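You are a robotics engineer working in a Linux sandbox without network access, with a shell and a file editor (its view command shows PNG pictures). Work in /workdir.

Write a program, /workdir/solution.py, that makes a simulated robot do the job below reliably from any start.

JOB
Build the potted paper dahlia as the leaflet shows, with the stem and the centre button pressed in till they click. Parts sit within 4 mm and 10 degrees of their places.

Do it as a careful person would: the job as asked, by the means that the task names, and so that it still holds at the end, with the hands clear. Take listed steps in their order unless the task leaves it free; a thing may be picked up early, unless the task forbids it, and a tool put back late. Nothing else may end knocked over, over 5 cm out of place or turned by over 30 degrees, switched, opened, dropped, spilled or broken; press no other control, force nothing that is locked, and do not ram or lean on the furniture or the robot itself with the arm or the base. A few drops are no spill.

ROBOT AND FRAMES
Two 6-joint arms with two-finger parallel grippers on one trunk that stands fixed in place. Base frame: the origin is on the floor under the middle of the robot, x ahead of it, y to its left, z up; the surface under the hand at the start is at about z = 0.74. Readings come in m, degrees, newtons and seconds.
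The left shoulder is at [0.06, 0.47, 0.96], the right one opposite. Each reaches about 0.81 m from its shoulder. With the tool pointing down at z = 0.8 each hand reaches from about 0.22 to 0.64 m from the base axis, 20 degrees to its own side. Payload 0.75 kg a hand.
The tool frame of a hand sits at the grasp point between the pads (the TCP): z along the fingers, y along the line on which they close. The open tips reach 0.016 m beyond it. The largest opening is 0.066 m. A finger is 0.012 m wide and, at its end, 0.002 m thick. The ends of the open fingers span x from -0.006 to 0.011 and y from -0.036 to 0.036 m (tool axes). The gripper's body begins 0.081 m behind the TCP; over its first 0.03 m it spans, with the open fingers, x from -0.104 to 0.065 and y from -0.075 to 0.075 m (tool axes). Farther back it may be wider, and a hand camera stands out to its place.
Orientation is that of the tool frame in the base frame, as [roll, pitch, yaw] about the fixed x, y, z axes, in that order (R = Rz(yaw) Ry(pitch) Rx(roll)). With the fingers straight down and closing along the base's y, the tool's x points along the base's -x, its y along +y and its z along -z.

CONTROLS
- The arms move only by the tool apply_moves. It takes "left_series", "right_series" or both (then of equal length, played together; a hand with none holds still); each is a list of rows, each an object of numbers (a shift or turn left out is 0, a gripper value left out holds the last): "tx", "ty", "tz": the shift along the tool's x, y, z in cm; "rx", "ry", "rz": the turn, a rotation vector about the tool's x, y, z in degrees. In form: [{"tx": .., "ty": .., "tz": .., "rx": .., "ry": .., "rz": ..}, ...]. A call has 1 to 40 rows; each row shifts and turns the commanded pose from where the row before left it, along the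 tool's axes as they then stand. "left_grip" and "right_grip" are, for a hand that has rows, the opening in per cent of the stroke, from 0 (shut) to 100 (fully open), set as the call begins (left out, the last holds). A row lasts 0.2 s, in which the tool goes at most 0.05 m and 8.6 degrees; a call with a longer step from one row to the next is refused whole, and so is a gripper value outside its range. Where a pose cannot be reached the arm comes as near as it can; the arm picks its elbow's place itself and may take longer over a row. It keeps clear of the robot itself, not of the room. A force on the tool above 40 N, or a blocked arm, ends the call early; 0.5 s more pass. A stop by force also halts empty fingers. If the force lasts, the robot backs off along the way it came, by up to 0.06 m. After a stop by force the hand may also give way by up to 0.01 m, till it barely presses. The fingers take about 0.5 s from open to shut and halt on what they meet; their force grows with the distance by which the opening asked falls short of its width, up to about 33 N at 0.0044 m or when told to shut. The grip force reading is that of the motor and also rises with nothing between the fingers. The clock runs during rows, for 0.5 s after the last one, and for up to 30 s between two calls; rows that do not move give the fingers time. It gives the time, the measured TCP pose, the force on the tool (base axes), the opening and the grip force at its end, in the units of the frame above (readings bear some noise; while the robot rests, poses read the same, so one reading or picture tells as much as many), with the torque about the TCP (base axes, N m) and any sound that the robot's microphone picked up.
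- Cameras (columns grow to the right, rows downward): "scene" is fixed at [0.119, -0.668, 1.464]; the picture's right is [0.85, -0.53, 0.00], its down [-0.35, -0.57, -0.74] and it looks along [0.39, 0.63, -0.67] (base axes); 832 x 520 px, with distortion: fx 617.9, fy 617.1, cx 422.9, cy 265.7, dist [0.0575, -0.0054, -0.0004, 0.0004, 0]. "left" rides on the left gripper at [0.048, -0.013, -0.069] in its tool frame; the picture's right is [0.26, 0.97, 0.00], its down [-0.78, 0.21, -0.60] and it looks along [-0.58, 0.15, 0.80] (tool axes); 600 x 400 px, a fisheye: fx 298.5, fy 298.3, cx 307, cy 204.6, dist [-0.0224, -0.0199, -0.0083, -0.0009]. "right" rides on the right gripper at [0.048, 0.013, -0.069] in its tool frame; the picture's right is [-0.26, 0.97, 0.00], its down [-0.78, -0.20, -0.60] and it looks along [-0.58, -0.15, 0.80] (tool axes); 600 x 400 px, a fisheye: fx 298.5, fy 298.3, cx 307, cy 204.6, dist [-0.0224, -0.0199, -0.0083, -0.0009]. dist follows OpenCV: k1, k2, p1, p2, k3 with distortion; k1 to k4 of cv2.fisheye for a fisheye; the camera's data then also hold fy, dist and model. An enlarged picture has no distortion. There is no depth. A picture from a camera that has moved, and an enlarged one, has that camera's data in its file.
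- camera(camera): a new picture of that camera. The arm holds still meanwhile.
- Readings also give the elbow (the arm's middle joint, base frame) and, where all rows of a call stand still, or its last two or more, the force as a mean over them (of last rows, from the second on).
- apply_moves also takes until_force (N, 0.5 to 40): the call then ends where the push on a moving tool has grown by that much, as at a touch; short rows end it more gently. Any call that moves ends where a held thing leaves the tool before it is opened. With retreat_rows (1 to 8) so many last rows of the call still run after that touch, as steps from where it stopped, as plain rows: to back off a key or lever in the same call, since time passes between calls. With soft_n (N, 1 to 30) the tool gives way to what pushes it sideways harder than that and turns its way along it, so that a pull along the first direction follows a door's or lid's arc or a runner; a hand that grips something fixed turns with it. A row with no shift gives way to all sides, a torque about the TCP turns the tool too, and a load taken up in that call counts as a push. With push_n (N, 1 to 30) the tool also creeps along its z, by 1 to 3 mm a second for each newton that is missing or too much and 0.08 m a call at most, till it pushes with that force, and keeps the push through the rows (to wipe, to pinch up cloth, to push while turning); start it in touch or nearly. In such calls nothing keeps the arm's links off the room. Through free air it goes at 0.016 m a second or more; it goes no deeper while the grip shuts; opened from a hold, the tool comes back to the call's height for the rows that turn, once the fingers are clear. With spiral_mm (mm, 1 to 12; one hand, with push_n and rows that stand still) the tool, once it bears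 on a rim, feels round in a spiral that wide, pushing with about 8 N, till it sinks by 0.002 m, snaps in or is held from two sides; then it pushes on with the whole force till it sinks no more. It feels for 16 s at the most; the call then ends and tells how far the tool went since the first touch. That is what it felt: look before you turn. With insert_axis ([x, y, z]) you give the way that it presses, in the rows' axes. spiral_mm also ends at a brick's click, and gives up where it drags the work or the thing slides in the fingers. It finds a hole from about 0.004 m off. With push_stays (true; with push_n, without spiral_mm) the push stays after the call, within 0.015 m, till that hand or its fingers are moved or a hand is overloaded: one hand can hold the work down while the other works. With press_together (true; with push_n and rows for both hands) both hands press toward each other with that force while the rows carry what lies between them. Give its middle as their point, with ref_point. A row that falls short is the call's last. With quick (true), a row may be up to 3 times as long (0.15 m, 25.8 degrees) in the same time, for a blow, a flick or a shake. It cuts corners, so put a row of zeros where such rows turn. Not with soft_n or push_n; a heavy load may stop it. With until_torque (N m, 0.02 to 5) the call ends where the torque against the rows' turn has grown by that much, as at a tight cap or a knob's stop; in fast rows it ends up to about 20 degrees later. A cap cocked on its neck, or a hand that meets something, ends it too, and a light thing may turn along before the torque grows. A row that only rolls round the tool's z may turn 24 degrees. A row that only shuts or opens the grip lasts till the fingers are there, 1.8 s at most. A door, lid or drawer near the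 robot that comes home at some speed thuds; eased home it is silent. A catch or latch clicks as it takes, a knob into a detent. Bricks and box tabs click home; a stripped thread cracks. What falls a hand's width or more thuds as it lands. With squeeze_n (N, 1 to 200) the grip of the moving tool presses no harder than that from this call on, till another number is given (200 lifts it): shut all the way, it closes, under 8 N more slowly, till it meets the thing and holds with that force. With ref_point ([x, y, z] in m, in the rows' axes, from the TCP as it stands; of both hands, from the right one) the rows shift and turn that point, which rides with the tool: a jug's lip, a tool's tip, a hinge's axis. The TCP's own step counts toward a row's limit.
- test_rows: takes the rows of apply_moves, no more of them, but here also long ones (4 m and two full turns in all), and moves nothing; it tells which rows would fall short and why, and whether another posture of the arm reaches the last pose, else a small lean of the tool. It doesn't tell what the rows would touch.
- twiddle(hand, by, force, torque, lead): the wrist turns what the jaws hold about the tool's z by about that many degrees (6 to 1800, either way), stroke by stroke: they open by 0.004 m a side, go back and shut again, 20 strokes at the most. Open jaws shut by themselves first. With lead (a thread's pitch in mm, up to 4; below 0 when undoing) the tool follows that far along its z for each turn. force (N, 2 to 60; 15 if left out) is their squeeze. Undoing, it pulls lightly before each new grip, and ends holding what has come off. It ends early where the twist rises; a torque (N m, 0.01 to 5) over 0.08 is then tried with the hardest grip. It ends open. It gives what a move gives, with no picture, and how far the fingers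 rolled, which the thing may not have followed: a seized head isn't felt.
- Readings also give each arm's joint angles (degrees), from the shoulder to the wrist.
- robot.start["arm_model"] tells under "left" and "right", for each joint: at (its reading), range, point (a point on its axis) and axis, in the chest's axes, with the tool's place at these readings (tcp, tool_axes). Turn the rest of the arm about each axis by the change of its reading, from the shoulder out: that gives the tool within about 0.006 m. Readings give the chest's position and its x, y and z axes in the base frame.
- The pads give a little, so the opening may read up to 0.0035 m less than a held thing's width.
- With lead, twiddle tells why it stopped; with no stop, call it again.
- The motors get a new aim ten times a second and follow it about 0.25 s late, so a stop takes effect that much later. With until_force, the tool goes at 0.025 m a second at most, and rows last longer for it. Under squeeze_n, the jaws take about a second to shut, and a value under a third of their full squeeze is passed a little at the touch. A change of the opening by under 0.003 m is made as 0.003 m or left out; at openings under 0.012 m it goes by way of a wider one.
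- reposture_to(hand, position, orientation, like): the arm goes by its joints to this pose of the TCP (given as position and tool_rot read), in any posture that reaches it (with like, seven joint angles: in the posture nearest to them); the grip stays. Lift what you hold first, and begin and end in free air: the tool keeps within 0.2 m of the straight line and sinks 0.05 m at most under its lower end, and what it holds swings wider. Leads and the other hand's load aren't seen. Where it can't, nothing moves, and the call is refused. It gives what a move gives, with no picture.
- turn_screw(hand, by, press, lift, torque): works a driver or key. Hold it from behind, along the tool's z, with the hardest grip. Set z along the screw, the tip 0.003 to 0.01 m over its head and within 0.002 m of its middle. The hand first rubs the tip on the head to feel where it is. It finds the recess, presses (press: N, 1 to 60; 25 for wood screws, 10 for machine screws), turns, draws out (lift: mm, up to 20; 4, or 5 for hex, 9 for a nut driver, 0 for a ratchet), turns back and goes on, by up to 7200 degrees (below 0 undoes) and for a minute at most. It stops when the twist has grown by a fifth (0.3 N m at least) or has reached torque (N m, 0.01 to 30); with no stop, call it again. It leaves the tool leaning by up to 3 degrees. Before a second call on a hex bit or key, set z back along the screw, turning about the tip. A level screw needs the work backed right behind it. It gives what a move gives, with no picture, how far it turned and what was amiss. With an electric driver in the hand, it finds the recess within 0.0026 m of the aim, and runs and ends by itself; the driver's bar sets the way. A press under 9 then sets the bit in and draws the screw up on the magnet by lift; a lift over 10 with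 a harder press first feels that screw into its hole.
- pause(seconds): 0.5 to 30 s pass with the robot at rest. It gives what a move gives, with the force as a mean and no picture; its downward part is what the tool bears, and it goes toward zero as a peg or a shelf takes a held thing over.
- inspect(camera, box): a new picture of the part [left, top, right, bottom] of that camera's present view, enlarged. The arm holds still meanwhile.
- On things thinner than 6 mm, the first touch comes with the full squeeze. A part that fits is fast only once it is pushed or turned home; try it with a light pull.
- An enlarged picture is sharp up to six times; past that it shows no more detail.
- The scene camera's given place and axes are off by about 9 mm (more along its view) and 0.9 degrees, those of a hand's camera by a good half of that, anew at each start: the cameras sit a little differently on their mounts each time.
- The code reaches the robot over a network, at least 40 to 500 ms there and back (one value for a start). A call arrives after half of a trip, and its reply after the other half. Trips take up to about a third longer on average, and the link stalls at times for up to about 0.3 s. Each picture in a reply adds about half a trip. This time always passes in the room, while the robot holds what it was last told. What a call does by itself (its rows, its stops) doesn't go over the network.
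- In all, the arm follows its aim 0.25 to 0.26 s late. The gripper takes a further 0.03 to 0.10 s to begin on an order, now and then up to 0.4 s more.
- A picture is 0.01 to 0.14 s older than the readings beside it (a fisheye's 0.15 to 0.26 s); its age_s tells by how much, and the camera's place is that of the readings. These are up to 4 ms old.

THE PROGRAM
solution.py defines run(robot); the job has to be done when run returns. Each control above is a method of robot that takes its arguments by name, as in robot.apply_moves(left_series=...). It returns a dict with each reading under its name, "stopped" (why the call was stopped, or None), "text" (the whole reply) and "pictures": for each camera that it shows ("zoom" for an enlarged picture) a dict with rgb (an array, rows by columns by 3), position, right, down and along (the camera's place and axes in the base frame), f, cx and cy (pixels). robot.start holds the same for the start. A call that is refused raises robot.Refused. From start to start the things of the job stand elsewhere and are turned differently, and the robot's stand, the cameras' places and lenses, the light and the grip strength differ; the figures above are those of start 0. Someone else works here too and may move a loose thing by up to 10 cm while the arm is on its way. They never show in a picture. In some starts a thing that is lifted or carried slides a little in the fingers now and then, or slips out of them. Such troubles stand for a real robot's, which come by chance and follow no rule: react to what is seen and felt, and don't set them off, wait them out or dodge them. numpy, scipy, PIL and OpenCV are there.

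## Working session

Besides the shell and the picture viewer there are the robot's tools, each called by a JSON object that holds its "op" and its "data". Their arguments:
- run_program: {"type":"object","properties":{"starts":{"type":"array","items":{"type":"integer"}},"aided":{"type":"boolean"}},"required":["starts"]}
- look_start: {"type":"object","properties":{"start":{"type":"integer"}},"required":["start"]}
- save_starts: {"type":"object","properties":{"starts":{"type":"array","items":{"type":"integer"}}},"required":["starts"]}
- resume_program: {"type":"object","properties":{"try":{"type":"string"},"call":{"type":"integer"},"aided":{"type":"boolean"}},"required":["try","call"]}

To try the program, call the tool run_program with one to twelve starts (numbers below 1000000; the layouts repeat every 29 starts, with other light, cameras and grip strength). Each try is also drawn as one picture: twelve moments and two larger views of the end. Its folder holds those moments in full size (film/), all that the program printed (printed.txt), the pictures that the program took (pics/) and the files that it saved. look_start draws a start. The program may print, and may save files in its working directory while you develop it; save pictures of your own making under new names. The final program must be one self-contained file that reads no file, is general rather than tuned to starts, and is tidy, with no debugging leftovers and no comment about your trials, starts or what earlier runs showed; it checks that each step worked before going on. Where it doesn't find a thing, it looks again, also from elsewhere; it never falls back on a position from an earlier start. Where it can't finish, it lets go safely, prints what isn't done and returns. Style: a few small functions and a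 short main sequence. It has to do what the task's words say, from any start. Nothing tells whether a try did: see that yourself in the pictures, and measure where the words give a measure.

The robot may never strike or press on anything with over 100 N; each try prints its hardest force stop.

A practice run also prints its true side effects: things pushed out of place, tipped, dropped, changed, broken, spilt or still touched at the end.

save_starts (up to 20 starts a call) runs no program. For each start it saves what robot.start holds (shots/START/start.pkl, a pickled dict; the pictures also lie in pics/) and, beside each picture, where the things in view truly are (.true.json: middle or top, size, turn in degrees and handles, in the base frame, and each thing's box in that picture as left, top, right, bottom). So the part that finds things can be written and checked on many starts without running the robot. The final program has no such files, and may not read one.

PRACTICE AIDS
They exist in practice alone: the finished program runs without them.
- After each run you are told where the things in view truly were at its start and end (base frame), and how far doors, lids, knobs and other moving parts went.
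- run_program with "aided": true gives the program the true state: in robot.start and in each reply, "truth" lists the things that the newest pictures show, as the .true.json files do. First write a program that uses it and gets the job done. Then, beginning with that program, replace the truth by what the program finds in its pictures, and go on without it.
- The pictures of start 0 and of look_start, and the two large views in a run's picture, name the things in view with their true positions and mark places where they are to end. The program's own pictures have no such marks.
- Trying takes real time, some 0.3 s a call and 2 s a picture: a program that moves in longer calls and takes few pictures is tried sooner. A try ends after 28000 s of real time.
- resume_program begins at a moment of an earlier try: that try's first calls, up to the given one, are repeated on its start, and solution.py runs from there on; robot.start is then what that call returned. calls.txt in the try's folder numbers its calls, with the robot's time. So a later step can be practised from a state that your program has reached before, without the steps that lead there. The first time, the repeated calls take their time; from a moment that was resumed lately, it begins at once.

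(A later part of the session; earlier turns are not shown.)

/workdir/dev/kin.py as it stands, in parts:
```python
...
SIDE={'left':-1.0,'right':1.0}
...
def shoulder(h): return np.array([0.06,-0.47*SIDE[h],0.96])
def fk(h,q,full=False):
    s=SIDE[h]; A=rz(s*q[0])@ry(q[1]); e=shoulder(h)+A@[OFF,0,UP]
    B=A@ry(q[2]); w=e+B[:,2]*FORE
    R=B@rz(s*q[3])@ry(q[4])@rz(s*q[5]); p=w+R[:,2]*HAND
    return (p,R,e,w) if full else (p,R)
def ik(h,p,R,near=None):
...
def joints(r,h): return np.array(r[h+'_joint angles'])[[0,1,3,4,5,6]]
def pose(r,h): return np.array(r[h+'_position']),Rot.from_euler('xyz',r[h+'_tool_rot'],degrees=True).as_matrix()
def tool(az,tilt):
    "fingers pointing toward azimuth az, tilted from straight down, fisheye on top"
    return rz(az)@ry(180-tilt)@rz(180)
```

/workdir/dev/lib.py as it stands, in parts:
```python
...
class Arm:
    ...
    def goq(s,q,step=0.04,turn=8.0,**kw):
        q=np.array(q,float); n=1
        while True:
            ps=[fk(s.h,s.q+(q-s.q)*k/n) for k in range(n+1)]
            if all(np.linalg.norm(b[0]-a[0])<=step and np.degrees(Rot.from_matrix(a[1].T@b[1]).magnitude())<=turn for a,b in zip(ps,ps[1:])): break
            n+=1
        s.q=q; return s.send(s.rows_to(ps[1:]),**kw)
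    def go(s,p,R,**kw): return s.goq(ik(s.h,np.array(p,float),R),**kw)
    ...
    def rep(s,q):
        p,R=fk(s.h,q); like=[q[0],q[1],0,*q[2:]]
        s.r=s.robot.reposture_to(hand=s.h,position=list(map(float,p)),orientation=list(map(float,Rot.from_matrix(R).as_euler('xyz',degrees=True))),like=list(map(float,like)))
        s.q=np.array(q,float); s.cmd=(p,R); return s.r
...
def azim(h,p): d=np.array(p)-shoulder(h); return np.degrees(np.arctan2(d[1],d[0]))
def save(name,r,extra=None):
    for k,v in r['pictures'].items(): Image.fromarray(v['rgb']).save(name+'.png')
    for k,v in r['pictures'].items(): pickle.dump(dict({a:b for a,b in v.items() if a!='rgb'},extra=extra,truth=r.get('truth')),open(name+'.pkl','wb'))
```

{"op": "run_program", "data": {"starts": [0,2,7], "aided": true}}

```text
start 0: the program ran to its end; ended at 193 s after 157 calls; force stops 0; side effects: none; picture: runs/005_start0/film.png
truly, at the start (base frame, m): weighted clay pot middle [0.351, -0.052, 0.765], turned -2.0 degrees; felt soil disc middle [0.247, -0.132, 0.745], turned 86.0 degrees; stem sleeve middle [0.457, 0.013, 0.75], turned -96.0 degrees; large leaf pair middle [0.528, 0.186, 0.746], turned 98.0 degrees; stem sleeve middle [0.548, -0.19, 0.75], turned 26.0 degrees; small leaf pair middle [0.447, -0.303, 0.746], turned -60.0 degrees; stem sleeve middle [0.431, 0.137, 0.75], turned 134.0 degrees; star calyx middle [0.284, 0.098, 0.746], turned -65.0 degrees; crimson petal ring middle [0.257, 0.244, 0.745], turned 74.0 degrees; dark pink petal ring middle [0.595, -0.333, 0.746], turned -95.0 degrees; rose pink petal ring middle [0.242, -0.28, 0.748], turned -51.0 degrees; coral petal ring middle [0.43, 0.212, 0.749], turned -1.0 degrees; peach petal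 ring middle [0.472, -0.137, 0.749], turned 12.0 degrees; cream petal ring middle [0.376, 0.116, 0.749], turned -10.0 degrees; stamen ring middle [0.255, -0.017, 0.745], turned -139.0 degrees; flower stem middle [0.529, 0.032, 0.858], turned 12.0 degrees
truly, at the end (base frame, m): weighted clay pot middle [0.351, -0.052, 0.765], turned -2.0 degrees; felt soil disc middle [0.247, -0.132, 0.745], turned 86.0 degrees; stem sleeve middle [0.457, 0.013, 0.75], turned -96.0 degrees; large leaf pair middle [0.528, 0.186, 0.746], turned 98.0 degrees; stem sleeve middle [0.548, -0.19, 0.75], turned 26.0 degrees; small leaf pair middle [0.447, -0.303, 0.746], turned -60.0 degrees; stem sleeve middle [0.431, 0.137, 0.75], turned 134.0 degrees; star calyx middle [0.284, 0.098, 0.746], turned -65.0 degrees; crimson petal ring middle [0.257, 0.244, 0.745], turned 74.0 degrees; dark pink petal ring middle [0.595, -0.333, 0.746], turned -95.0 degrees; rose pink petal ring middle [0.242, -0.28, 0.748], turned -51.0 degrees; coral petal ring middle [0.43, 0.212, 0.749], turned -1.0 degrees; peach petal ring middle [0.472, -0.137, 0.749], turned 12.0 degrees; cream petal ring middle [0.376, 0.116, 0.749], turned -10.0 degrees; stamen ring middle [0.255, -0.017, 0.745], turned -139.0 degrees; flower stem middle [0.529, 0.032, 0.858], turned 12.0 degrees
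155.03145456314087

start 2: the program ran to its end; ended at 218 s after 157 calls; force stops 0; side effects: none; picture: runs/005_start2/film.png
truly, at the start (base frame, m): weighted clay pot middle [0.509, 0.08, 0.765], turned 152.0 degrees; felt soil disc middle [0.324, -0.068, 0.745], turned -105.0 degrees; stem sleeve middle [0.318, 0.073, 0.75], turned -15.0 degrees; large leaf pair middle [0.475, 0.186, 0.746], turned 5.0 degrees; stem sleeve middle [0.299, 0.162, 0.75], turned 168.0 degrees; small leaf pair middle [0.469, -0.155, 0.746], turned -122.0 degrees; stem sleeve middle [0.354, 0.026, 0.75], turned -41.0 degrees; star calyx middle [0.607, 0.278, 0.746], turned -97.0 degrees; crimson petal ring middle [0.344, 0.32, 0.745], turned -101.0 degrees; dark pink petal ring middle [0.61, -0.178, 0.746], turned 134.0 degrees; rose pink petal ring middle [0.341, -0.178, 0.748], turned -28.0 degrees; coral petal ring middle [0.498, 0.292, 0.749], turned 83.0 degrees; peach petal ring middle [0.581, -0.048, 0.749], turned 8.0 degrees; cream petal ring middle [0.617, 0.052, 0.749], turned -164.0 degrees; stamen ring middle [0.48, -0.058, 0.745], turned 177.0 degrees; flower stem middle [0.633, 0.142, 0.858], turned -22.0 degrees
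truly, at the end (base frame, m): weighted clay pot middle [0.509, 0.08, 0.765], turned 152.0 degrees; felt soil disc middle [0.324, -0.068, 0.745], turned -105.0 degrees; stem sleeve middle [0.318, 0.073, 0.75], turned -15.0 degrees; large leaf pair middle [0.475, 0.186, 0.746], turned 5.0 degrees; stem sleeve middle [0.299, 0.162, 0.75], turned 168.0 degrees; small leaf pair middle [0.469, -0.155, 0.746], turned -122.0 degrees; stem sleeve middle [0.354, 0.026, 0.75], turned -41.0 degrees; star calyx middle [0.607, 0.278, 0.746], turned -97.0 degrees; crimson petal ring middle [0.344, 0.32, 0.745], turned -101.0 degrees; dark pink petal ring middle [0.61, -0.178, 0.746], turned 134.0 degrees; rose pink petal ring middle [0.341, -0.178, 0.748], turned -28.0 degrees; coral petal ring middle [0.498, 0.292, 0.749], turned 83.0 degrees; peach petal ring middle [0.581, -0.048, 0.749], turned 8.0 degrees; cream petal ring middle [0.617, 0.052, 0.749], turned -164.0 degrees; stamen ring middle [0.48, -0.058, 0.745], turned 177.0 degrees; flower stem middle [0.633, 0.142, 0.858], turned -22.0 degrees
168.27501916885376

start 7: the program ran to its end; ended at 261 s after 157 calls; force stops 0; side effects: none; picture: runs/005_start7/film.png
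truly, at the start (base frame, m): weighted clay pot middle [0.393, 0.154, 0.765], turned 0.0 degrees; felt soil disc middle [0.372, 0.054, 0.745], turned 22.0 degrees; stem sleeve middle [0.322, 0.123, 0.75], turned -172.0 degrees; large leaf pair middle [0.627, 0.358, 0.746], turned 97.0 degrees; stem sleeve middle [0.506, 0.246, 0.75], turned 100.0 degrees; small leaf pair middle [0.463, -0.04, 0.746], turned -89.0 degrees; stem sleeve middle [0.287, -0.146, 0.75], turned 12.0 degrees; star calyx middle [0.321, 0.31, 0.746], turned -112.0 degrees; crimson petal ring middle [0.344, 0.443, 0.745], turned -88.0 degrees; dark pink petal ring middle [0.578, -0.101, 0.746], turned 36.0 degrees; rose pink petal ring middle [0.366, -0.049, 0.748], turned -95.0 degrees; coral petal ring middle [0.476, 0.41, 0.749], turned -21.0 degrees; peach petal ring middle [0.63, 0.119, 0.749], turned 175.0 degrees; cream petal ring middle [0.409, 0.267, 0.749], turned -162.0 degrees; stamen ring middle [0.473, 0.191, 0.745], turned 135.0 degrees; flower stem middle [0.63, 0.22, 0.858], turned -12.0 degrees
truly, at the end (base frame, m): weighted clay pot middle [0.393, 0.154, 0.765], turned 0.0 degrees; felt soil disc middle [0.372, 0.054, 0.745], turned 22.0 degrees; stem sleeve middle [0.322, 0.123, 0.75], turned -172.0 degrees; large leaf pair middle [0.627, 0.358, 0.746], turned 97.0 degrees; stem sleeve middle [0.506, 0.246, 0.75], turned 100.0 degrees; small leaf pair middle [0.463, -0.04, 0.746], turned -89.0 degrees; stem sleeve middle [0.287, -0.146, 0.75], turned 12.0 degrees; star calyx middle [0.321, 0.31, 0.746], turned -112.0 degrees; crimson petal ring middle [0.344, 0.443, 0.745], turned -88.0 degrees; dark pink petal ring middle [0.578, -0.101, 0.746], turned 36.0 degrees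; rose pink petal ring middle [0.366, -0.049, 0.748], turned -95.0 degrees; coral petal ring middle [0.476, 0.41, 0.749], turned -21.0 degrees; peach petal ring middle [0.63, 0.119, 0.749], turned 175.0 degrees; cream petal ring middle [0.409, 0.267, 0.749], turned -162.0 degrees; stamen ring middle [0.473, 0.191, 0.745], turned 135.0 degrees; flower stem middle [0.63, 0.22, 0.858], turned -12.0 degrees
180.41585516929626
```

```bash
cd /workdir
cat > dev/camlib.py <<'EOF'
import numpy as np,cv2,pickle
from scipy.spatial.transform import Rotation as Rot
def load(path):
    c=pickle.load(open(path+'.pkl','rb')); c['rgb']=cv2.imread(path+'.png')[:,:,::-1].copy(); return c
def axes(c): 
    u,_,v=np.linalg.svd(np.array([c['right'],c['down'],c['along']]).T); return u@v
def proj_cam(c,X):
    x,y,z=X[...,0],X[...,1],X[...,2]
    if c.get('model')=='fisheye':
        r=np.hypot(x,y)+1e-12; t=np.arctan2(r,z); k=c['dist']; t2=t*t
        s=t*(1+t2*(k[0]+t2*(k[1]+t2*(k[2]+t2*k[3]))))/r; u,v=x*s,y*s
    else:
        u,v=x/z,y/z
        if c.get('model')=='radial':
            k=c['dist']; r2=u*u+v*v; g=1+r2*(k[0]+r2*(k[1]+r2*k[4]))
            u,v=u*g+2*k[2]*u*v+k[3]*(r2+2*u*u),v*g+k[2]*(r2+2*v*v)+2*k[3]*u*v
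    return np.stack([u*c['f']+c['cx'],v*c.get('fy',c['f'])+c['cy']],-1)
def proj(c,P,pos=None,R=None):
    return proj_cam(c,(np.asarray(P)-(c['position'] if pos is None else pos))@(axes(c) if R is None else R))
EOF
python3 - <<'EOF'
import sys; sys.path.insert(0,'dev')
from camlib import *
ims=[]
for n in ('0/left_03','0/right_12','2/left_10','2/right_02','7/left_05','7/right_14'):
    c=load('runs/005_start'+n); im=c['rgb'][:,:,::-1].copy()
    for t in c['extra']['truth']:
        u=proj(c,t['centre']); cv2.circle(im,(int(u[0]),int(u[1])),3,(255,0,0),-1)
    ims.append(im)
cv2.imwrite('view/a.png',np.vstack([np.hstack(ims[i:i+2]) for i in (0,2,4)]))
EOF
```

```text
(no output)
```

View /workdir/view/a.png

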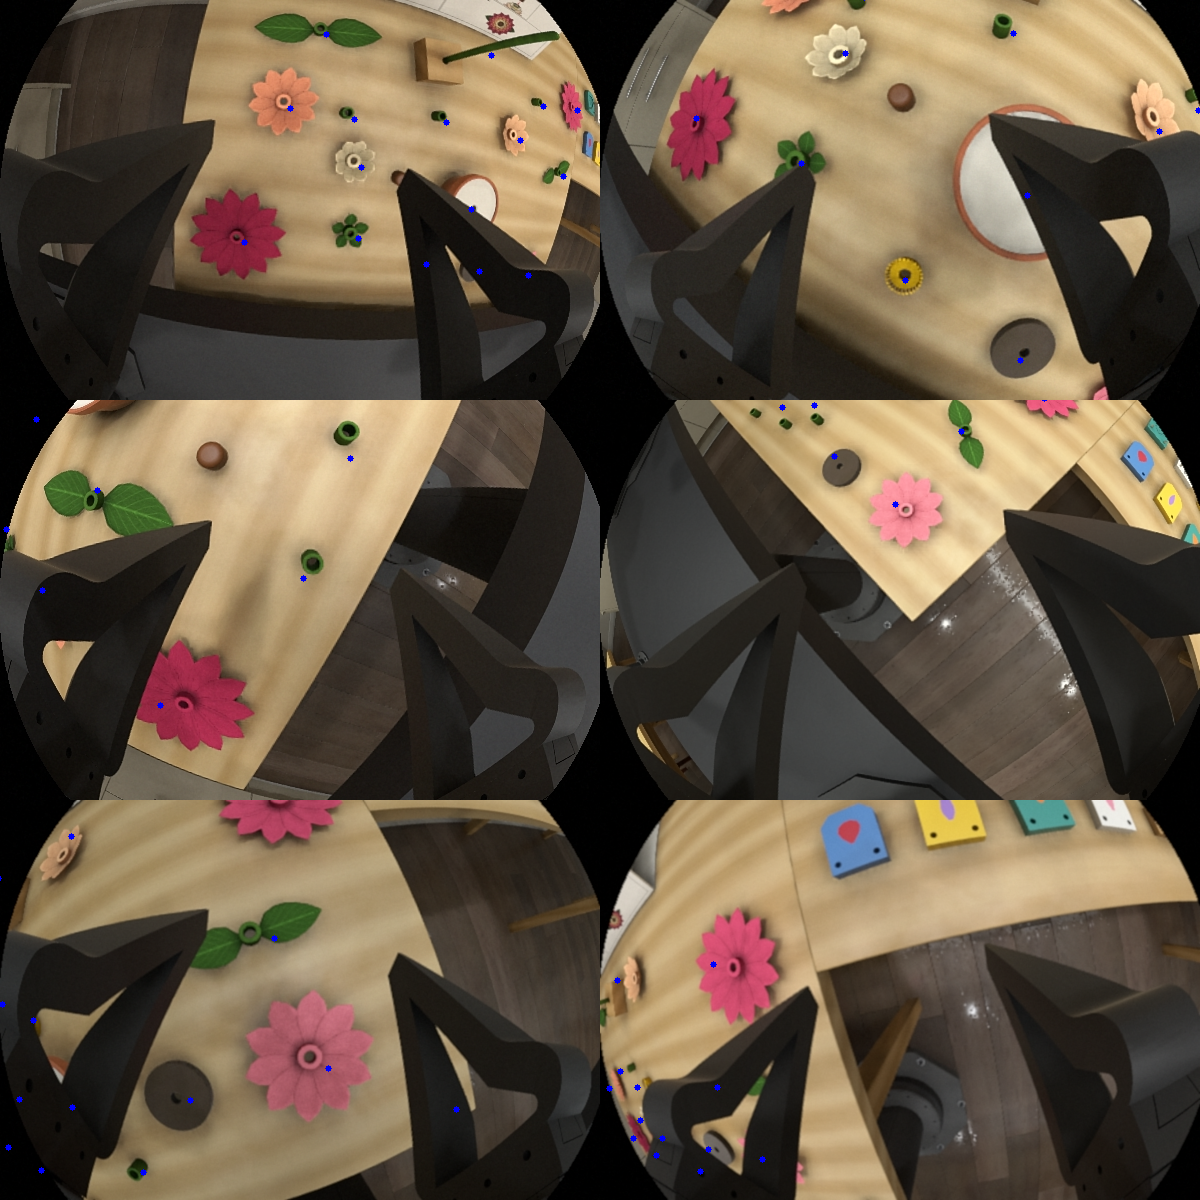

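```bash
cd /workdir; cat > dev/colstat.py <<'EOF'
import sys; sys.path.insert(0,'dev')
from camlib import *
import json
def feats(rgb):
    l=np.log(rgb.astype(np.float32)+4); return np.stack([l[...,0]-l[...,1],l[...,1]-l[...,2],l[...,1]],-1)
S={}; T=[]
for i in range(20):
    s=pickle.load(open(f'shots/{i}/start.pkl','rb'))
    for cam,c in s['pictures'].items():
        th=json.load(open(f'shots/{i}/pics/000_{cam}.true.json'))['things']
        F=feats(cv2.GaussianBlur(c['rgb'],(0,0),0.8))
        P=np.array([t['centre'] for t in th]); 
        g=np.stack(np.meshgrid(np.arange(.3,.55,.005),np.arange(-.15,.3,.005),[.74]),-1).reshape(-1,3)
        u=proj(c,g).round().astype(int); ok=(u[:,0]>=0)&(u[:,1]>=0)&(u[:,0]<F.shape[1])&(u[:,1]<F.shape[0]); f=F[u[ok,1],u[ok,0]]
        f=f[(f[:,2]>np.log(70))&(f[:,1]>0.2)]; t0=np.median(f,0); T.append(t0)
        S.setdefault('table lo',[]).append(np.percentile(f,8,0)-t0); S.setdefault('table hi',[]).append(np.percentile(f,92,0)-t0)
        for t in th:
            l,tp,r,b=t['box']
            if 'flower' in t['name'] or l<1 or tp<1 or r>F.shape[1]-2 or b>F.shape[0]-2: continue
            yy,xx=np.mgrid[tp:b+1,l:r+1]; rr=np.hypot((xx-(l+r)/2)/((r-l)/2+.01),(yy-(tp+b)/2)/((b-tp)/2+.01))
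            m=(rr<0.65)&(rr>0.3) if t['size'][0]>.03 and 'leaf' not in t['name'] else rr<(0.5 if 'leaf' not in t['name'] else 0.15)
            if m.sum()<3: continue
            v=np.median(F[yy[m],xx[m]],0)
            if v[2]<np.log(45) and abs(v[0])<0.15 and abs(v[1])<.3 and 'disc' not in t['name']: continue
            S.setdefault(t['name']+(' S' if cam=='scene' else ' H'),[]).append(v-t0)
np.set_printoptions(precision=2,suppress=True)
print('table',np.percentile(T,[0,50,100],axis=0))
for n in sorted(S):
    v=np.array(S[n]); print('%-26s'%n,len(v),*np.percentile(v,[8,50,92],axis=0).T)
EOF
python3 dev/colstat.py
```

```text
Traceback (most recent call last):
  File "/workdir/dev/colstat.py", line 18, in <module>
    l,tp,r,b=t['box']
             ~^^^^^^^
KeyError: 'box'
```

```bash
cd /workdir; sed -i "s/            l,tp,r,b=t\['box'\]/            if 'box' not in t: continue\n            l,tp,r,b=t['box']/" dev/colstat.py; python3 dev/colstat.py
```

```text
table [[0.11 0.25 4.88]
 [0.16 0.33 5.11]
 [0.25 0.43 5.42]]
coral petal ring H         32 [0.23 0.29 0.33] [-0.04 -0.02 -0.01] [-0.37 -0.25 -0.16]
coral petal ring S         20 [0.28 0.31 0.33] [-0.07 -0.03 -0.01] [-0.35 -0.27 -0.15]
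cream petal ring H         30 [-0.07 -0.06 -0.05] [-0.09 -0.07 -0.06] [-0.03  0.06  0.15]
cream petal ring S         19 [-0.08 -0.06 -0.04] [-0.12 -0.07 -0.05] [-0.09  0.06  0.17]
crimson petal ring H       17 [0.82 1.11 1.13] [-0.79 -0.76 -0.53] [-1.35 -1.25 -1.12]
crimson petal ring S       20 [1.08 1.11 1.14] [-0.82 -0.8  -0.77] [-1.41 -1.31 -1.26]
dark pink petal ring H     35 [0.55 0.76 0.81] [-0.65 -0.62 -0.39] [-0.7  -0.64 -0.54]
dark pink petal ring S     19 [0.66 0.79 0.82] [-0.67 -0.63 -0.56] [-0.72 -0.64 -0.56]
felt soil disc H           26 [-0.01  0.    0.03] [-0.13 -0.11 -0.07] [-0.92 -0.8  -0.71]
felt soil disc S           20 [-0.08 -0.05  0.01] [-0.24 -0.19 -0.09] [-0.9  -0.68 -0.46]
large leaf pair H          27 [-0.57 -0.46 -0.29] [0.47 0.56 0.6 ] [-0.88 -0.73 -0.54]
large leaf pair S          20 [-0.53 -0.48 -0.42] [0.53 0.6  0.71] [-1.07 -0.99 -0.82]
peach petal ring H         32 [0.06 0.11 0.13] [-0.03 -0.01  0.01] [-0.07  0.02  0.1 ]
peach petal ring S         20 [0.08 0.12 0.14] [-0.05 -0.    0.03] [-0.05  0.01  0.14]
rose pink petal ring H     16 [0.26 0.4  0.45] [-0.42 -0.4  -0.29] [-0.29 -0.23 -0.19]
rose pink petal ring S     19 [0.4  0.46 0.49] [-0.45 -0.42 -0.39] [-0.43 -0.3  -0.22]
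small leaf pair H          36 [-0.5  -0.44 -0.28] [0.29 0.49 0.66] [-0.95 -0.65 -0.45]
small leaf pair S          19 [-0.56 -0.48 -0.16] [0.11 0.59 0.86] [-1.51 -0.93 -0.53]
stamen ring H              25 [0.04 0.07 0.08] [0.95 1.19 1.35] [-0.25 -0.11 -0.  ]
stamen ring S              20 [0.06 0.08 0.11] [1.04 1.17 1.35] [-0.46 -0.22 -0.06]
star calyx H               21 [-0.52 -0.45 -0.19] [0.25 0.53 0.56] [-0.77 -0.67 -0.53]
star calyx S               20 [-0.54 -0.52 -0.48] [0.48 0.53 0.58] [-0.95 -0.77 -0.68]
stem sleeve H              86 [-0.49 -0.42 -0.26] [0.3  0.61 0.72] [-1.05 -0.88 -0.71]
stem sleeve S              60 [-0.49 -0.45 -0.36] [0.39 0.77 0.99] [-1.21 -1.01 -0.82]
table hi                   60 [0.03 0.06 0.14] [0.05 0.06 0.09] [0.11 0.13 0.17]
table lo                   60 [-0.05 -0.03 -0.02] [-0.06 -0.05 -0.04] [-0.47 -0.37 -0.27]
weighted clay pot H        37 [-0.15 -0.12  0.07] [-0.27 -0.23  0.  ] [-0.78  0.26  0.35]
weighted clay pot S        20 [-0.14 -0.12  0.15] [-0.26 -0.23 -0.08] [-0.26  0.28  0.33]
```

```bash
cd /workdir; cat > dev/pnp.py <<'EOF'
import sys; sys.path.insert(0,'dev')
from camlib import *
from kin import *
from scipy.optimize import least_squares
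from scipy.spatial import ConvexHull
def feats(rgb):
    l=np.log(rgb.astype(np.float32)+4); return np.stack([l[...,0]-l[...,1],l[...,1]-l[...,2],l[...,1]],-1)
# name: mask rule, list of (radius,z) circles, area share
G=lambda f:(f[...,0]<-0.25)&(f[...,1]>0.15)
PK=lambda f:(f[...,1]<-0.22)&(f[...,0]>0.2)
M={'crimson':(PK,[(.056,.749)]),'dark pink':(PK,[(.049,.751)]),'rose':(PK,[(.042,.754)]),'coral':(lambda f:(f[...,0]>.17)&(f[...,1]<.08)&(f[...,1]>-.2),[(.0355,.755)]),
 'stem sleeve':(G,[(.007,.74),(.007,.76)]),'star':(G,[(.0195,.746)]),'stamen':(lambda f:f[...,1]>.55,[(.009,.74),(.0115,.755)]),
 'weighted':(lambda f:(f[...,1]<-.14)&(f[...,0]<-.05)&(f[...,2]>-.3),[(.040,.787)]),'felt':(lambda f:(f[...,2]<-.5)&(f[...,1]<.0)&(f[...,2]>-1.3),[(.027,.74),(.027,.751)])}
ang=np.linspace(0,2*np.pi,32,endpoint=False)
def outline(t,circ): return np.vstack([np.c_[t['centre'][0]+r*np.cos(ang),t['centre'][1]+r*np.sin(ang),np.full(32,z)] for r,z in circ])
def cen(u):
    h=cv2.convexHull(u.astype(np.float32)*16); m=cv2.moments(h); return np.array([m['m10'],m['m01']])/m['m00']/16,m['m00']/256
def observe(c):
    F=feats(cv2.GaussianBlur(c['rgb'],(0,0),0.7)); f=F.reshape(-1,3); f=f[(f[:,2]>np.log(90))&(f[:,1]>0.2)&(f[:,1]<.55)]; F=F-np.median(f,0)
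    obs=[]
    from scipy.ndimage import binary_fill_holes
    for t in c['extra']['truth']:
        k=[k for k in M if t['name'].startswith(k)]
        if not k: continue
        rule,circ=M[k[0]]; O=outline(t,circ)
        if ((O-c['position'])@c['along']/np.linalg.norm(O-c['position'],axis=1)).min()<0.5: continue
        u,a=cen(proj(c,O))
        m=binary_fill_holes(cv2.morphologyEx(rule(F).astype(np.uint8),cv2.MORPH_CLOSE,np.ones((2,2)) if 0 else np.ones((3,3)))).astype(np.uint8)
        n,lab,st,ce=cv2.connectedComponentsWithStats(m)
        cand=[(np.linalg.norm(ce[i]-u),i) for i in range(1,n) if 0.72<st[i,4]/a<1.35 and st[i,0]>0 and st[i,1]>0 and st[i,1]+st[i,3]<400]
        if cand and min(cand)[0]<35:
            i=min(cand)[1]; ring=cv2.dilate((lab==i).astype(np.uint8),np.ones((7,7)))>0
            if (F[ring&(lab!=i)][:,2]<-1.25).mean()<0.04: obs.append((k[0],O,ce[i]))
    return obs
def solve(c,obs):
    R0=axes(c)
    def res(x):
        R=Rot.from_rotvec(x[3:]).as_matrix()@R0
        return np.concatenate([cen(proj(c,O,c['position']+x[:3],R))[0]-u for _,O,u in obs]+[x[:3]/0.03])
    s=least_squares(res,np.zeros(6),loss='soft_l1',diff_step=None,x_scale=.01,jac='3-point') if 0 else least_squares(lambda y:res((y-1)*0.1),np.ones(6),loss='soft_l1',diff_step=1e-3)
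    return (s.x-1)*.1,np.sqrt(np.mean(s.fun**2))
if __name__=='__main__':
    np.set_printoptions(precision=1,suppress=True,linewidth=200)
    data={}
    for st in (0,2,7):
        for h in SIDE:
            for n in range(18):
                c=load(f'runs/005_start{st}/{h}_{n:02d}'); obs=observe(c); c.pop('rgb'); data.setdefault((st,h),[]).append((c,obs))
                if len(obs)<4 or st!=0: continue
                x,e=solve(c,obs); print(st,h,n,len(obs),'q',c['extra']['q'].round(),'dp',x[:3]*1000,'dr',np.degrees(x[3:]),'rms %.2f'%e)
    pickle.dump(data,open('dev/obs.pkl','wb'))
EOF
python3 dev/pnp.py
```

```text
0 left 2 5 q [  45.    9.   95.  -26.   53. -130.] dp [-8.8 -5.   6.7] dr [-0.9 -0.4  0.3] rms 0.42
0 left 4 5 q [  56.   33.   54.  -11.   74. -152.] dp [ 6.8 -0.4 -5.3] dr [-1.6  2.4 -0.4] rms 0.73
0 left 5 5 q [  41.   22.   75.  -16.   57. -148.] dp [-8.5 -4.6  7.5] dr [-0.8 -0.7  0.1] rms 0.39
0 left 7 4 q [  44.    6.   98.  -22.   47. -141.] dp [-14.2  -8.2   9.3] dr [-0.4 -1.4  0.4] rms 0.41
0 left 8 5 q [  36.    3.  102.  -32.   53. -119.] dp [-9.8 -1.8  6.7] dr [-1.  -0.5  0.9] rms 0.51
0 left 9 4 q [ 50.  20.  79.  17.  47. 151.] dp [ 5.6  6.4 -3.5] dr [-2.1  1.5  1.1] rms 0.31
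0 left 10 4 q [ 40.   0. 134.  34.  32. 109.] dp [5.9 8.5 6.3] dr [-2.4  0.9  1.9] rms 1.75
0 left 12 5 q [ 61.  35.  49.   5.  88. 155.] dp [ 0.9 -1.5  2.8] dr [-1.2  1.   0.5] rms 0.66
0 left 13 5 q [ 32.   3.  97.   5.  65. 162.] dp [ 6.  -2.2  1.3] dr [-0.9  1.2  0.8] rms 0.47
0 left 14 4 q [ 62.  32.  81.   2.  57. 167.] dp [-6.8 -2.7  1.2] dr [-0.5 -0.6  0.7] rms 0.89
0 left 15 7 q [ 54.  37.  47.   3.  82. 169.] dp [3.1 0.7 2. ] dr [-1.5  1.2  0.5] rms 0.51
0 right 0 5 q [ 57.  34.  51.   6.  83. 156.] dp [7.8 1.  1. ] dr [-1.7  0.7 -2.4] rms 0.30
0 right 1 4 q [ 31.  24.  71.  22.  66. 130.] dp [19.6 -7.7 -7.3] dr [-0.5  3.6 -2.3] rms 0.47
0 right 3 6 q [ 36.   1. 102.  17.  49. 147.] dp [ 7.1 -9.6  1.5] dr [ 0.   2.  -2.3] rms 0.40
0 right 4 4 q [ 38.  -8. 111.  13.  58. 145.] dp [  1.9 -12.2   7. ] dr [ 0.4  0.4 -2.6] rms 0.16
0 right 5 5 q [ 52.  10.  88.   6.  63. 164.] dp [ 2.7 -1.8  4.2] dr [-1.2  0.4 -2.4] rms 0.43
0 right 7 6 q [ 57.  24.  72.  23.  59. 135.] dp [ 3.4 -5.7  4.3] dr [-0.8  0.4 -2.2] rms 0.67
0 right 8 5 q [ 52.  26.  67.  14.  58. 152.] dp [ 9.5 -7.4  0.9] dr [-0.2  1.8 -2.3] rms 0.57
0 right 13 4 q [  45.   24.   67.  -11.   78. -139.] dp [  3.8 -10.5   2.9] dr [ 0.9  1.2 -2.5] rms 0.16
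0 right 14 5 q [  40.  -21.  120.   -7.   71. -144.] dp [ 5.2 -7.   1.2] dr [ 0.2  1.6 -2.5] rms 0.42
0 right 15 5 q [  51.  -14.  115.  -16.   65. -129.] dp [-7.1 -7.5  2.3] dr [ 0.6 -0.2 -2.6] rms 0.35
```

```bash
cd /workdir; cat > dev/fitmodel.py <<'EOF'
import sys; sys.path.insert(0,'dev')
from pnp import *
np.set_printoptions(precision=1,suppress=True,linewidth=220)
data=pickle.load(open('dev/obs.pkl','rb'))
def grav(h,q):
    "gravity torque (Nm) about each joint, rough masses"
    def U(q):
        p,R,e,w=fk(h,q,True); S=shoulder(h)
        return 9.81*(0.8*(S[2]+0.7*(e[2]-S[2]))+0.8*(e[2]+0.55*(w[2]-e[2]))+0.12*(w+R[:,2]*.045)[2]+0.6*(p+R@[-.025,0,-.09])[2])
    return np.array([-(U(q+d*.01)-U(q-d*.01))/np.radians(.02) for d in np.eye(6)])
for (st,h),D in data.items():
    D=[(c,o) for c,o in D if len(o)>=1]
    pre=[]
    for c,o in D:
        q=c['extra']['q']; P,Q=fk(h,q); pre.append((q,Q.T@(c['position']-P),Q.T@axes(c),grav(h,q),np.sign(c['extra']['cmd']-q+[0,.55,.55,0,.2,0]),[(O.mean(0),u-(cen(proj(c,O))[0]-proj(c,O.mean(0)))) for _,O,u in o]))
    for mode in ('off','off+sag','off+sag+back','off+sag+base'):
        def res(x,prior=True):
            out=[]
            for (c,o),(q,cp,cR,g,sg,ob) in zip(D,pre):
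                qq=q+x[:6]
                if 'sag' in mode: qq=qq+x[12:18]*g*[0,.2,.3,1,1,1]
                if 'back' in mode: qq=qq+x[18:24]*sg
                P,Q=fk(h,qq)
                if 'base' in mode: B=Rot.from_rotvec(x[18:21],degrees=True).as_matrix(); P=B@(P-shoulder(h))+shoulder(h)+x[21:24]/1000; Q=B@Q
                pos=P+Q@(cp+x[6:9]/1000); R=Q@Rot.from_rotvec(x[9:12],degrees=True).as_matrix()@cR
                out+= [proj(c,X,pos,R)-u for X,u in ob]
            out=np.concatenate(out)
            return np.concatenate([out,x*.5/np.array([2]*6+[4]*3+[.5]*3+[1]*6+[1,1,1,3,3,3])]) if prior else out
        s=least_squares(res,np.zeros(24),loss='soft_l1',f_scale=.7); r=res(s.x,False); x=s.x
        print(st,h,'%-13s'%mode,len(r)//2,'med %.2f'%(np.median(abs(r))*1.48),'q',x[:6],'cam',x[6:9],x[9:12],'sag',x[12:18],x[18:] if mode.count('+')>1 else '')
EOF
python3 dev/fitmodel.py
```

```text
0 left off           73 med 0.83 q [ 0.  -0.4  0.5  1.3 -1.1  0.3] cam [-0.8  0.7 -1.6] [ 0.4 -0.2 -0.1] sag [0. 0. 0. 0. 0. 0.] 
0 left off+sag       73 med 0.82 q [ 0.1 -0.9  0.6  1.2 -1.1  0.3] cam [-0.5  0.4 -1.2] [ 0.4 -0.1 -0.1] sag [-0.   0.2  0.1  0.9 -0.2 -0. ] 
0 left off+sag+back  73 med 0.76 q [ 0.  -0.7  0.3  1.2 -1.   0.3] cam [-1.2  0.4 -1.4] [ 0.4 -0.  -0.1] sag [ 0.   0.2  0.1  0.8 -0.1 -0. ] [-0.   0.   0.1 -0.  -0.  -0.1]
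0 left off+sag+base  73 med 0.59 q [-0.3 -0.2 -0.3  1.1 -0.9  0.2] cam [-1.  -0.4 -3.3] [ 0.  -0.1  0. ] sag [ 0.   0.1 -0.   0.1 -0.4 -0. ] [ 0.3  0.4  0.1 -4.8 -0.7  0.8]
0 right off           68 med 0.76 q [ 0.   0.2 -0.3 -0.4  0.2  2.5] cam [-1.5  2.5 -7.4] [-0.4 -0.5  0.1] sag [0. 0. 0. 0. 0. 0.] 
0 right off+sag       68 med 0.78 q [ 0.   0.7 -0.5 -0.4  0.3  2.5] cam [-1.9  2.8 -8.5] [-0.3 -0.3  0.1] sag [-0.  -0.2  0.1  0.3 -0.1 -0. ] 
0 right off+sag+back  68 med 0.76 q [-0.   0.6 -0.4 -0.3  0.2  2.5] cam [-1.7  2.7 -8.3] [-0.3 -0.4  0.1] sag [-0.  -0.2  0.2  0.1 -0.2 -0. ] [-0.  -0.  -0.1 -0.   0.   0.1]
0 right off+sag+base  68 med 0.61 q [ 0.1  1.1 -0.4 -0.3  0.1  2.6] cam [-1.5  2.1 -7. ] [-0.4 -0.4  0.1] sag [ 0.  -0.3  0.1  0.8 -0.   0. ] [ 0.4 -0.1  0.   2.2 -1.4  2.3]
2 left off           56 med 1.67 q [ 0.1  0.4 -1.  -3.2  3.6 -3.4] cam [ 4.4 -0.7  4.3] [-1.  -1.1  0.1] sag [0. 0. 0. 0. 0. 0.] 
2 left off+sag       56 med 1.43 q [ 0.3  1.1 -0.7 -3.4  3.5 -3.1] cam [ 2.4 -2.2  4.5] [-1.  -0.9  0.1] sag [ 0.  -0.5 -0.8  0.4  3.6 -0.1] 
2 left off+sag+back  56 med 1.24 q [ 0.5  1.9 -1.4 -3.5  3.6 -3. ] cam [ 3.4 -3.8  0.7] [-1.2 -0.4  0.1] sag [ 0.  -0.6 -0.4  0.   3.4  0. ] [ 0.1  0.   0.1 -0.2  0.1 -0.2]
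2 left off+sag+base  56 med 0.68 q [ 0.8  0.6 -0.1 -3.3  3.8 -2.8] cam [ 1.6  1.  -2.7] [-0.6 -0.6  0.2] sag [-0.  -0.1 -0.6  0.3  1.1  0. ] [-0.2 -0.5 -0.2  9.3 -2.  -5.6]
2 right off           37 med 0.47 q [-1.3  0.2 -0.2  3.2  0.7  2.9] cam [-9.1  1.5  0.6] [-0.5  1.   0.1] sag [0. 0. 0. 0. 0. 0.] 
2 right off+sag       37 med 0.44 q [-1.3 -0.2 -0.1  3.2  0.6  2.8] cam [-9.1  1.3  1.8] [-0.5  1.   0.1] sag [-0.   0.1  0.   0.2  0.5  0. ] 
2 right off+sag+back  37 med 0.37 q [-1.3 -0.2 -0.1  3.3  0.7  2.9] cam [-8.6  1.3  1.4] [-0.6  1.   0.1] sag [0.  0.1 0.1 0.1 0.1 0. ] [ 0.   0.1 -0.  -0.  -0.  -0. ]
2 right off+sag+base  37 med 0.35 q [-0.9 -0.5  0.5  3.3  0.5  3. ] cam [-8.2  0.6  3.5] [-0.6  0.7  0.1] sag [ 0.   0.1 -0.1 -0.1 -0.   0. ] [ 0.  -0.4 -0.2  2.4 -1.1 -0.5]
7 left off           55 med 1.31 q [ 1.4 -0.7  0.1 -2.7 -1.7 -0.1] cam [-5.1  5.6 -1.9] [ 0.3 -0.8 -0.1] sag [0. 0. 0. 0. 0. 0.] 
7 left off+sag       55 med 1.22 q [ 1.5 -1.2  1.7 -2.8 -1.8  0. ] cam [-4.7  4.4 -0. ] [ 0.2 -1.2 -0.1] sag [ 0.   0.2 -1.5 -0.8  1.5  0. ] 
7 left off+sag+back  55 med 1.00 q [ 1.5 -1.3  0.9 -2.8 -1.8 -0. ] cam [-5.3  5.4 -0.3] [ 0.2 -1.2 -0.1] sag [ 0.   0.4 -1.  -1.2  2.3 -0. ] [ 0.   0.1  0.  -0.   0.1 -0.1]
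7 left off+sag+base  55 med 0.50 q [ 0.6  0.3 -0.2 -2.9 -2.  -0.5] cam [-4.5  3.6 -2.6] [ 0.1 -0.6 -0. ] sag [ 0.   0.2 -0.3  0.3  1.   0. ] [-0.3 -0.3 -0.2 -9.4 -2.3  1.6]
7 right off           49 med 0.89 q [ 1.1 -0.8  1.  -0.9 -3.4  1.8] cam [ 1.8  9.3 -5. ] [0.6 0.8 0.1] sag [0. 0. 0. 0. 0. 0.] 
7 right off+sag       49 med 0.81 q [ 1.1 -2.   1.8 -0.8 -3.7  1.7] cam [ 3.2  8.2 -1.4] [0.4 0.5 0.1] sag [-0.   0.3 -0.1  1.   1.3  0.1] 
7 right off+sag+back  49 med 0.61 q [ 1.  -1.   1.6 -0.9 -3.6  1.9] cam [ 3.6  9.6 -5. ] [0.6 0.7 0.1] sag [-0.   0.1 -0.3  1.4  1.2  0.1] [-0.  -0.1 -0.   0.1  0.1  0. ]
7 right off+sag+base  49 med 0.48 q [ 0.4 -1.4  0.4 -1.  -3.5  1.4] cam [ 6.6  8.  -4.9] [0.3 0.1 0. ] sag [ 0.   0.2  0.1 -0.6  0.9  0. ] [-0.1  0.2  0.1 -9.8 -0.2 -5.4]
```

```bash
cd /workdir
cat > dev/e4.py <<'EOF'
LO=np.array([-.25,0.0,0.05,-.25,-.2,-.35]); HI=np.array([.25,1.1,1.0,.25,.6,.35])
def jac(h,q):
    p,R=fk(h,q); J=np.zeros((6,6))
    for j in range(6):
        P,Q=fk(h,q+np.eye(6)[j]*.01); J[:3,j]=(P-p)*1e5; J[3:,j]=np.degrees(Rot.from_matrix(Q@R.T).as_rotvec())*100
    return J
def qbest(r,h):
    from scipy.optimize import least_squares
    q0=joints(r,h); P,Q=pose(r,h)
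    def res(q):
        p,R,e,w=fk(h,q,True)
        return np.concatenate([(p-P)/1e-4,np.degrees(Rot.from_matrix(R@Q.T).as_rotvec())/.04,(q-q0)/.04,(e-r[h+'_elbow'])/1e-4])
    return least_squares(res,q0).x
def run(robot):
    np.set_printoptions(precision=2,suppress=True,linewidth=200)
    h='left'; a=Arm(robot,h); Arm(robot,'right').rep([95,-20,105,0,95,0])
    p0=np.array([0.33,0.2,1.04]); a.rep(ik(h,p0,tool(azim(h,p0)+15,35)))
    p0=np.array([0.520,0.04,1.01]); R=tool(azim(h,p0)+15,35)
    a.go(p0+[0,0,.02],R); a.go(p0,R)
    rng=np.random.default_rng(1); lo,hi=LO.copy(),HI.copy(); log=[]
    for n in range(14):
        p=p0+rng.uniform(-1,1,3)*[.008,.008,.005]
        for it in range(5):
            q=qbest(a.r,h); P,Q=pose(a.r,h)
            e=np.r_[(p-P)*1000,np.degrees(Rot.from_matrix(R@Q.T).as_rotvec())]
            print(n,it,'t',a.r['time'],'err',e,'lag',q-a.q)
            if it and np.hypot(*e[:2])<0.3 and abs(e[2])<1 or it==4: break
            J=jac(h,q); W=np.diag([1,1,.5,.7,.7,.7])
            dq=np.linalg.solve(W@J,W@e)
            lever=np.linalg.norm(J[:3],axis=0)
            act=(abs(dq)*np.maximum(lever,1)>np.array([.8,1.2,1.2,0,0,.3]))
            dq=np.zeros(6); dq[act]=np.linalg.lstsq((W@J)[:,act],W@e,rcond=None)[0]
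            act&=abs(dq)>0.02
            cmd=np.where(act,q+dq-np.where(dq>0,lo,hi),q-(lo+hi)/2)
            a.goq(cmd)
            q2=qbest(a.r,h); lag=q2-a.q; log.append((q,a.q.copy(),q2,dq))
            for j in range(6):
                if act[j]:
                    arr=lo if dq[j]>0 else hi; arr[j]+=0.6*(lag[j]-arr[j])
        save(f's_{n:02d}',robot.inspect(camera=h,box=[257,125,357,225]),dict(pose=pose(a.r,h),lag=qbest(a.r,h)-a.q))
        r=robot.pause(seconds=2); print('   drift',(pose(r,h)[0]-pose(a.r,h)[0])*1000); a.r=r
    print(lo,hi); pickle.dump(log,open('log.pkl','wb'))
    # leaflet close-ups
    p=np.array([0.47,0.17,1.06]); a.goq(ik(h,p,tool(azim(h,p)+15,35)))
    p=np.array([0.52,-0.07,1.06]); 
    a.goq(ik(h,np.array([.50,.10,1.06]),tool(-25,60))); save('leaf0',robot.camera(camera=h),None)
    save('leafA',robot.inspect(camera='scene',box=[460,222,530,292]))
    save('leafB',robot.inspect(camera='scene',box=[392,170,456,230]))
EOF
cat dev/kin.py dev/lib.py dev/e4.py > solution.py
```

```text
(no output)
```

{"op": "run_program", "data": {"starts": [0], "aided": true}}

```text
start 0: the program ran to its end; ended at 102 s after 88 calls; force stops 0; side effects: none; picture: runs/006_start0/film.png
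truly, at the start (base frame, m): weighted clay pot middle [0.351, -0.052, 0.765], turned -2.0 degrees; felt soil disc middle [0.247, -0.132, 0.745], turned 86.0 degrees; stem sleeve middle [0.457, 0.013, 0.75], turned -96.0 degrees; large leaf pair middle [0.528, 0.186, 0.746], turned 98.0 degrees; stem sleeve middle [0.548, -0.19, 0.75], turned 26.0 degrees; small leaf pair middle [0.447, -0.303, 0.746], turned -60.0 degrees; stem sleeve middle [0.431, 0.137, 0.75], turned 134.0 degrees; star calyx middle [0.284, 0.098, 0.746], turned -65.0 degrees; crimson petal ring middle [0.257, 0.244, 0.745], turned 74.0 degrees; dark pink petal ring middle [0.595, -0.333, 0.746], turned -95.0 degrees; rose pink petal ring middle [0.242, -0.28, 0.748], turned -51.0 degrees; coral petal ring middle [0.43, 0.212, 0.749], turned -1.0 degrees; peach petal ring middle [0.472, -0.137, 0.749], turned 12.0 degrees; cream petal ring middle [0.376, 0.116, 0.749], turned -10.0 degrees; stamen ring middle [0.255, -0.017, 0.745], turned -139.0 degrees; flower stem middle [0.529, 0.032, 0.858], turned 12.0 degrees
truly, at the end (base frame, m): weighted clay pot middle [0.351, -0.052, 0.765], turned -2.0 degrees; felt soil disc middle [0.247, -0.132, 0.745], turned 86.0 degrees; stem sleeve middle [0.457, 0.013, 0.75], turned -96.0 degrees; large leaf pair middle [0.528, 0.186, 0.746], turned 98.0 degrees; stem sleeve middle [0.548, -0.19, 0.75], turned 26.0 degrees; small leaf pair middle [0.447, -0.303, 0.746], turned -60.0 degrees; stem sleeve middle [0.431, 0.137, 0.75], turned 134.0 degrees; star calyx middle [0.284, 0.098, 0.746], turned -65.0 degrees; crimson petal ring middle [0.257, 0.244, 0.745], turned 74.0 degrees; dark pink petal ring middle [0.595, -0.333, 0.746], turned -95.0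 degrees; rose pink petal ring middle [0.242, -0.28, 0.748], turned -51.0 degrees; coral petal ring middle [0.43, 0.212, 0.749], turned -1.0 degrees; peach petal ring middle [0.472, -0.137, 0.749], turned 12.0 degrees; cream petal ring middle [0.376, 0.116, 0.749], turned -10.0 degrees; stamen ring middle [0.255, -0.017, 0.745], turned -139.0 degrees; flower stem middle [0.529, 0.032, 0.858], turned 12.0 degrees
2   0.81 -0.24 -0.1  -0.38] lag [-0.08  2.38 -0.36  0.04  0.52 -0.01]
8 3 t 64.0 err [ 1.29 -0.    2.11 -0.36 -0.15  0.06] lag [ 0.14  2.31  0.01 -0.    0.45  0.01]
8 4 t 64.8 err [-0.81  1.4  -2.29  0.4   0.24  0.1 ] lag [ 0.11  1.31  0.83  0.18  0.22 -0.17]
   drift [ 0.5 -0.1  1.5]
9 0 t 68.1 err [-12.27  -7.53   0.5    0.57   0.38   0.16] lag [ 0.08  1.3   0.63  0.19  0.22 -0.21]
9 1 t 69.0 err [ 2.43  0.17  0.9  -0.24 -0.1   0.32] lag [ 0.03  2.08  0.41  0.25 -0.41 -0.44]
9 2 t 69.9 err [ 0.53 -0.83  1.8  -0.33 -0.28 -0.08] lag [ 0.11  0.26  1.19  0.02 -0.22  0.02]
9 3 t 70.8 err [-0.47 -0.23  0.8  -0.07  0.04 -0.03] lag [ 0.01  1.21  0.64  0.1   0.3  -0.16]
9 4 t 71.6 err [-0.87 -0.03  0.4   0.09  0.18 -0.07] lag [ 0.04  1.21  0.66 -0.16 -0.18 -0.05]
   drift [0.  0.1 0. ]
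10 0 t 74.8 err [ 2.96 -0.85 -3.07  0.02  0.21 -0.03] lag [ 0.04  1.2   0.7  -0.19 -0.19 -0.08]
10 1 t 75.6 err [-0.24 -0.45  1.33 -0.02 -0.22 -0.11] lag [ 0.04  0.38  1.07  0.06 -0.19  0.02]
10 2 t 76.5 err [-2.24 -0.65 -0.17 -0.03  0.47 -0.24] lag [-0.16  1.26  0.56 -0.07  0.05  0.13]
10 3 t 77.3 err [ 0.26 -0.15  0.93  0.12 -0.29 -0.3 ] lag [ 0.02  1.24  0.65 -0.07 -0.11 -0.2 ]
   drift [-0.2  0.1  0.5]
11 0 t 80.5 err [ 4.63  7.71  3.37  0.08 -0.38 -0.3 ] lag [ 0.02  1.24  0.53  0.    0.09 -0.23]
11 1 t 81.4 err [-1.17  0.21  0.67  0.14 -0.08 -0.35] lag [ 0.02  2.46 -0.18 -0.07  0.25  0.39]
11 2 t 82.3 err [-0.07 -0.09 -0.13  0.12  0.05 -0.01] lag [-0.02  2.27  0.14 -0.17  0.02  0.36]
   drift [-0.2  0.2  0.4]
12 0 t 85.4 err [-11.67  -1.64  -5.11   0.19   0.01   0.05] lag [-0.06  2.11  0.31 -0.08 -0.03  0.32]
12 1 t 86.3 err [ 0.73  0.36 -0.11  0.14 -0.08 -0.05] lag [-0.06  2.32 -0.02  0.16  0.16 -0.24]
12 2 t 87.2 err [ 0.63  0.36 -0.01  0.12  0.05 -0.11] lag [0.02 1.31 0.63 0.19 0.08 0.19]
12 3 t 88.0 err [ 0.13  0.06 -0.41  0.02  0.21 -0.03] lag [ 0.08  0.23  1.23  0.06 -0.31 -0.01]
   drift [ 0.3 -0.1 -0.1]
13 0 t 91.2 err [ 0.2   1.96  3.63  0.02  0.21 -0.03] lag [ 0.1   0.36  1.06  0.   -0.25  0.01]
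13 1 t 92.0 err [ 1.3   2.16 -1.37  0.21  0.23 -0.01] lag [ 0.27  2.32  0.98 -0.19 -0.3   0.53]
13 2 t 92.9 err [-0.2  -0.34 -0.97  0.02 -0.13  0.39] lag [ 0.19  1.21  0.64 -0.22 -0.36  0.22]
13 3 t 93.8 err [ 0.8  -0.84 -0.07  0.18 -0.55 -0.08] lag [-0.11  1.3   0.54 -0.04  0.24 -0.12]
13 4 t 94.6 err [-0.2  -0.04 -1.07  0.26 -0.03  0.  ] lag [-0.1   1.29  0.56  0.01 -0.02  0.16]
   drift [-0.1 -0.2  0.2]
[-0.1   0.27  0.02 -0.1  -0.33 -0.18] [0.19 2.32 1.05 0.05 0.03 0.31]
```

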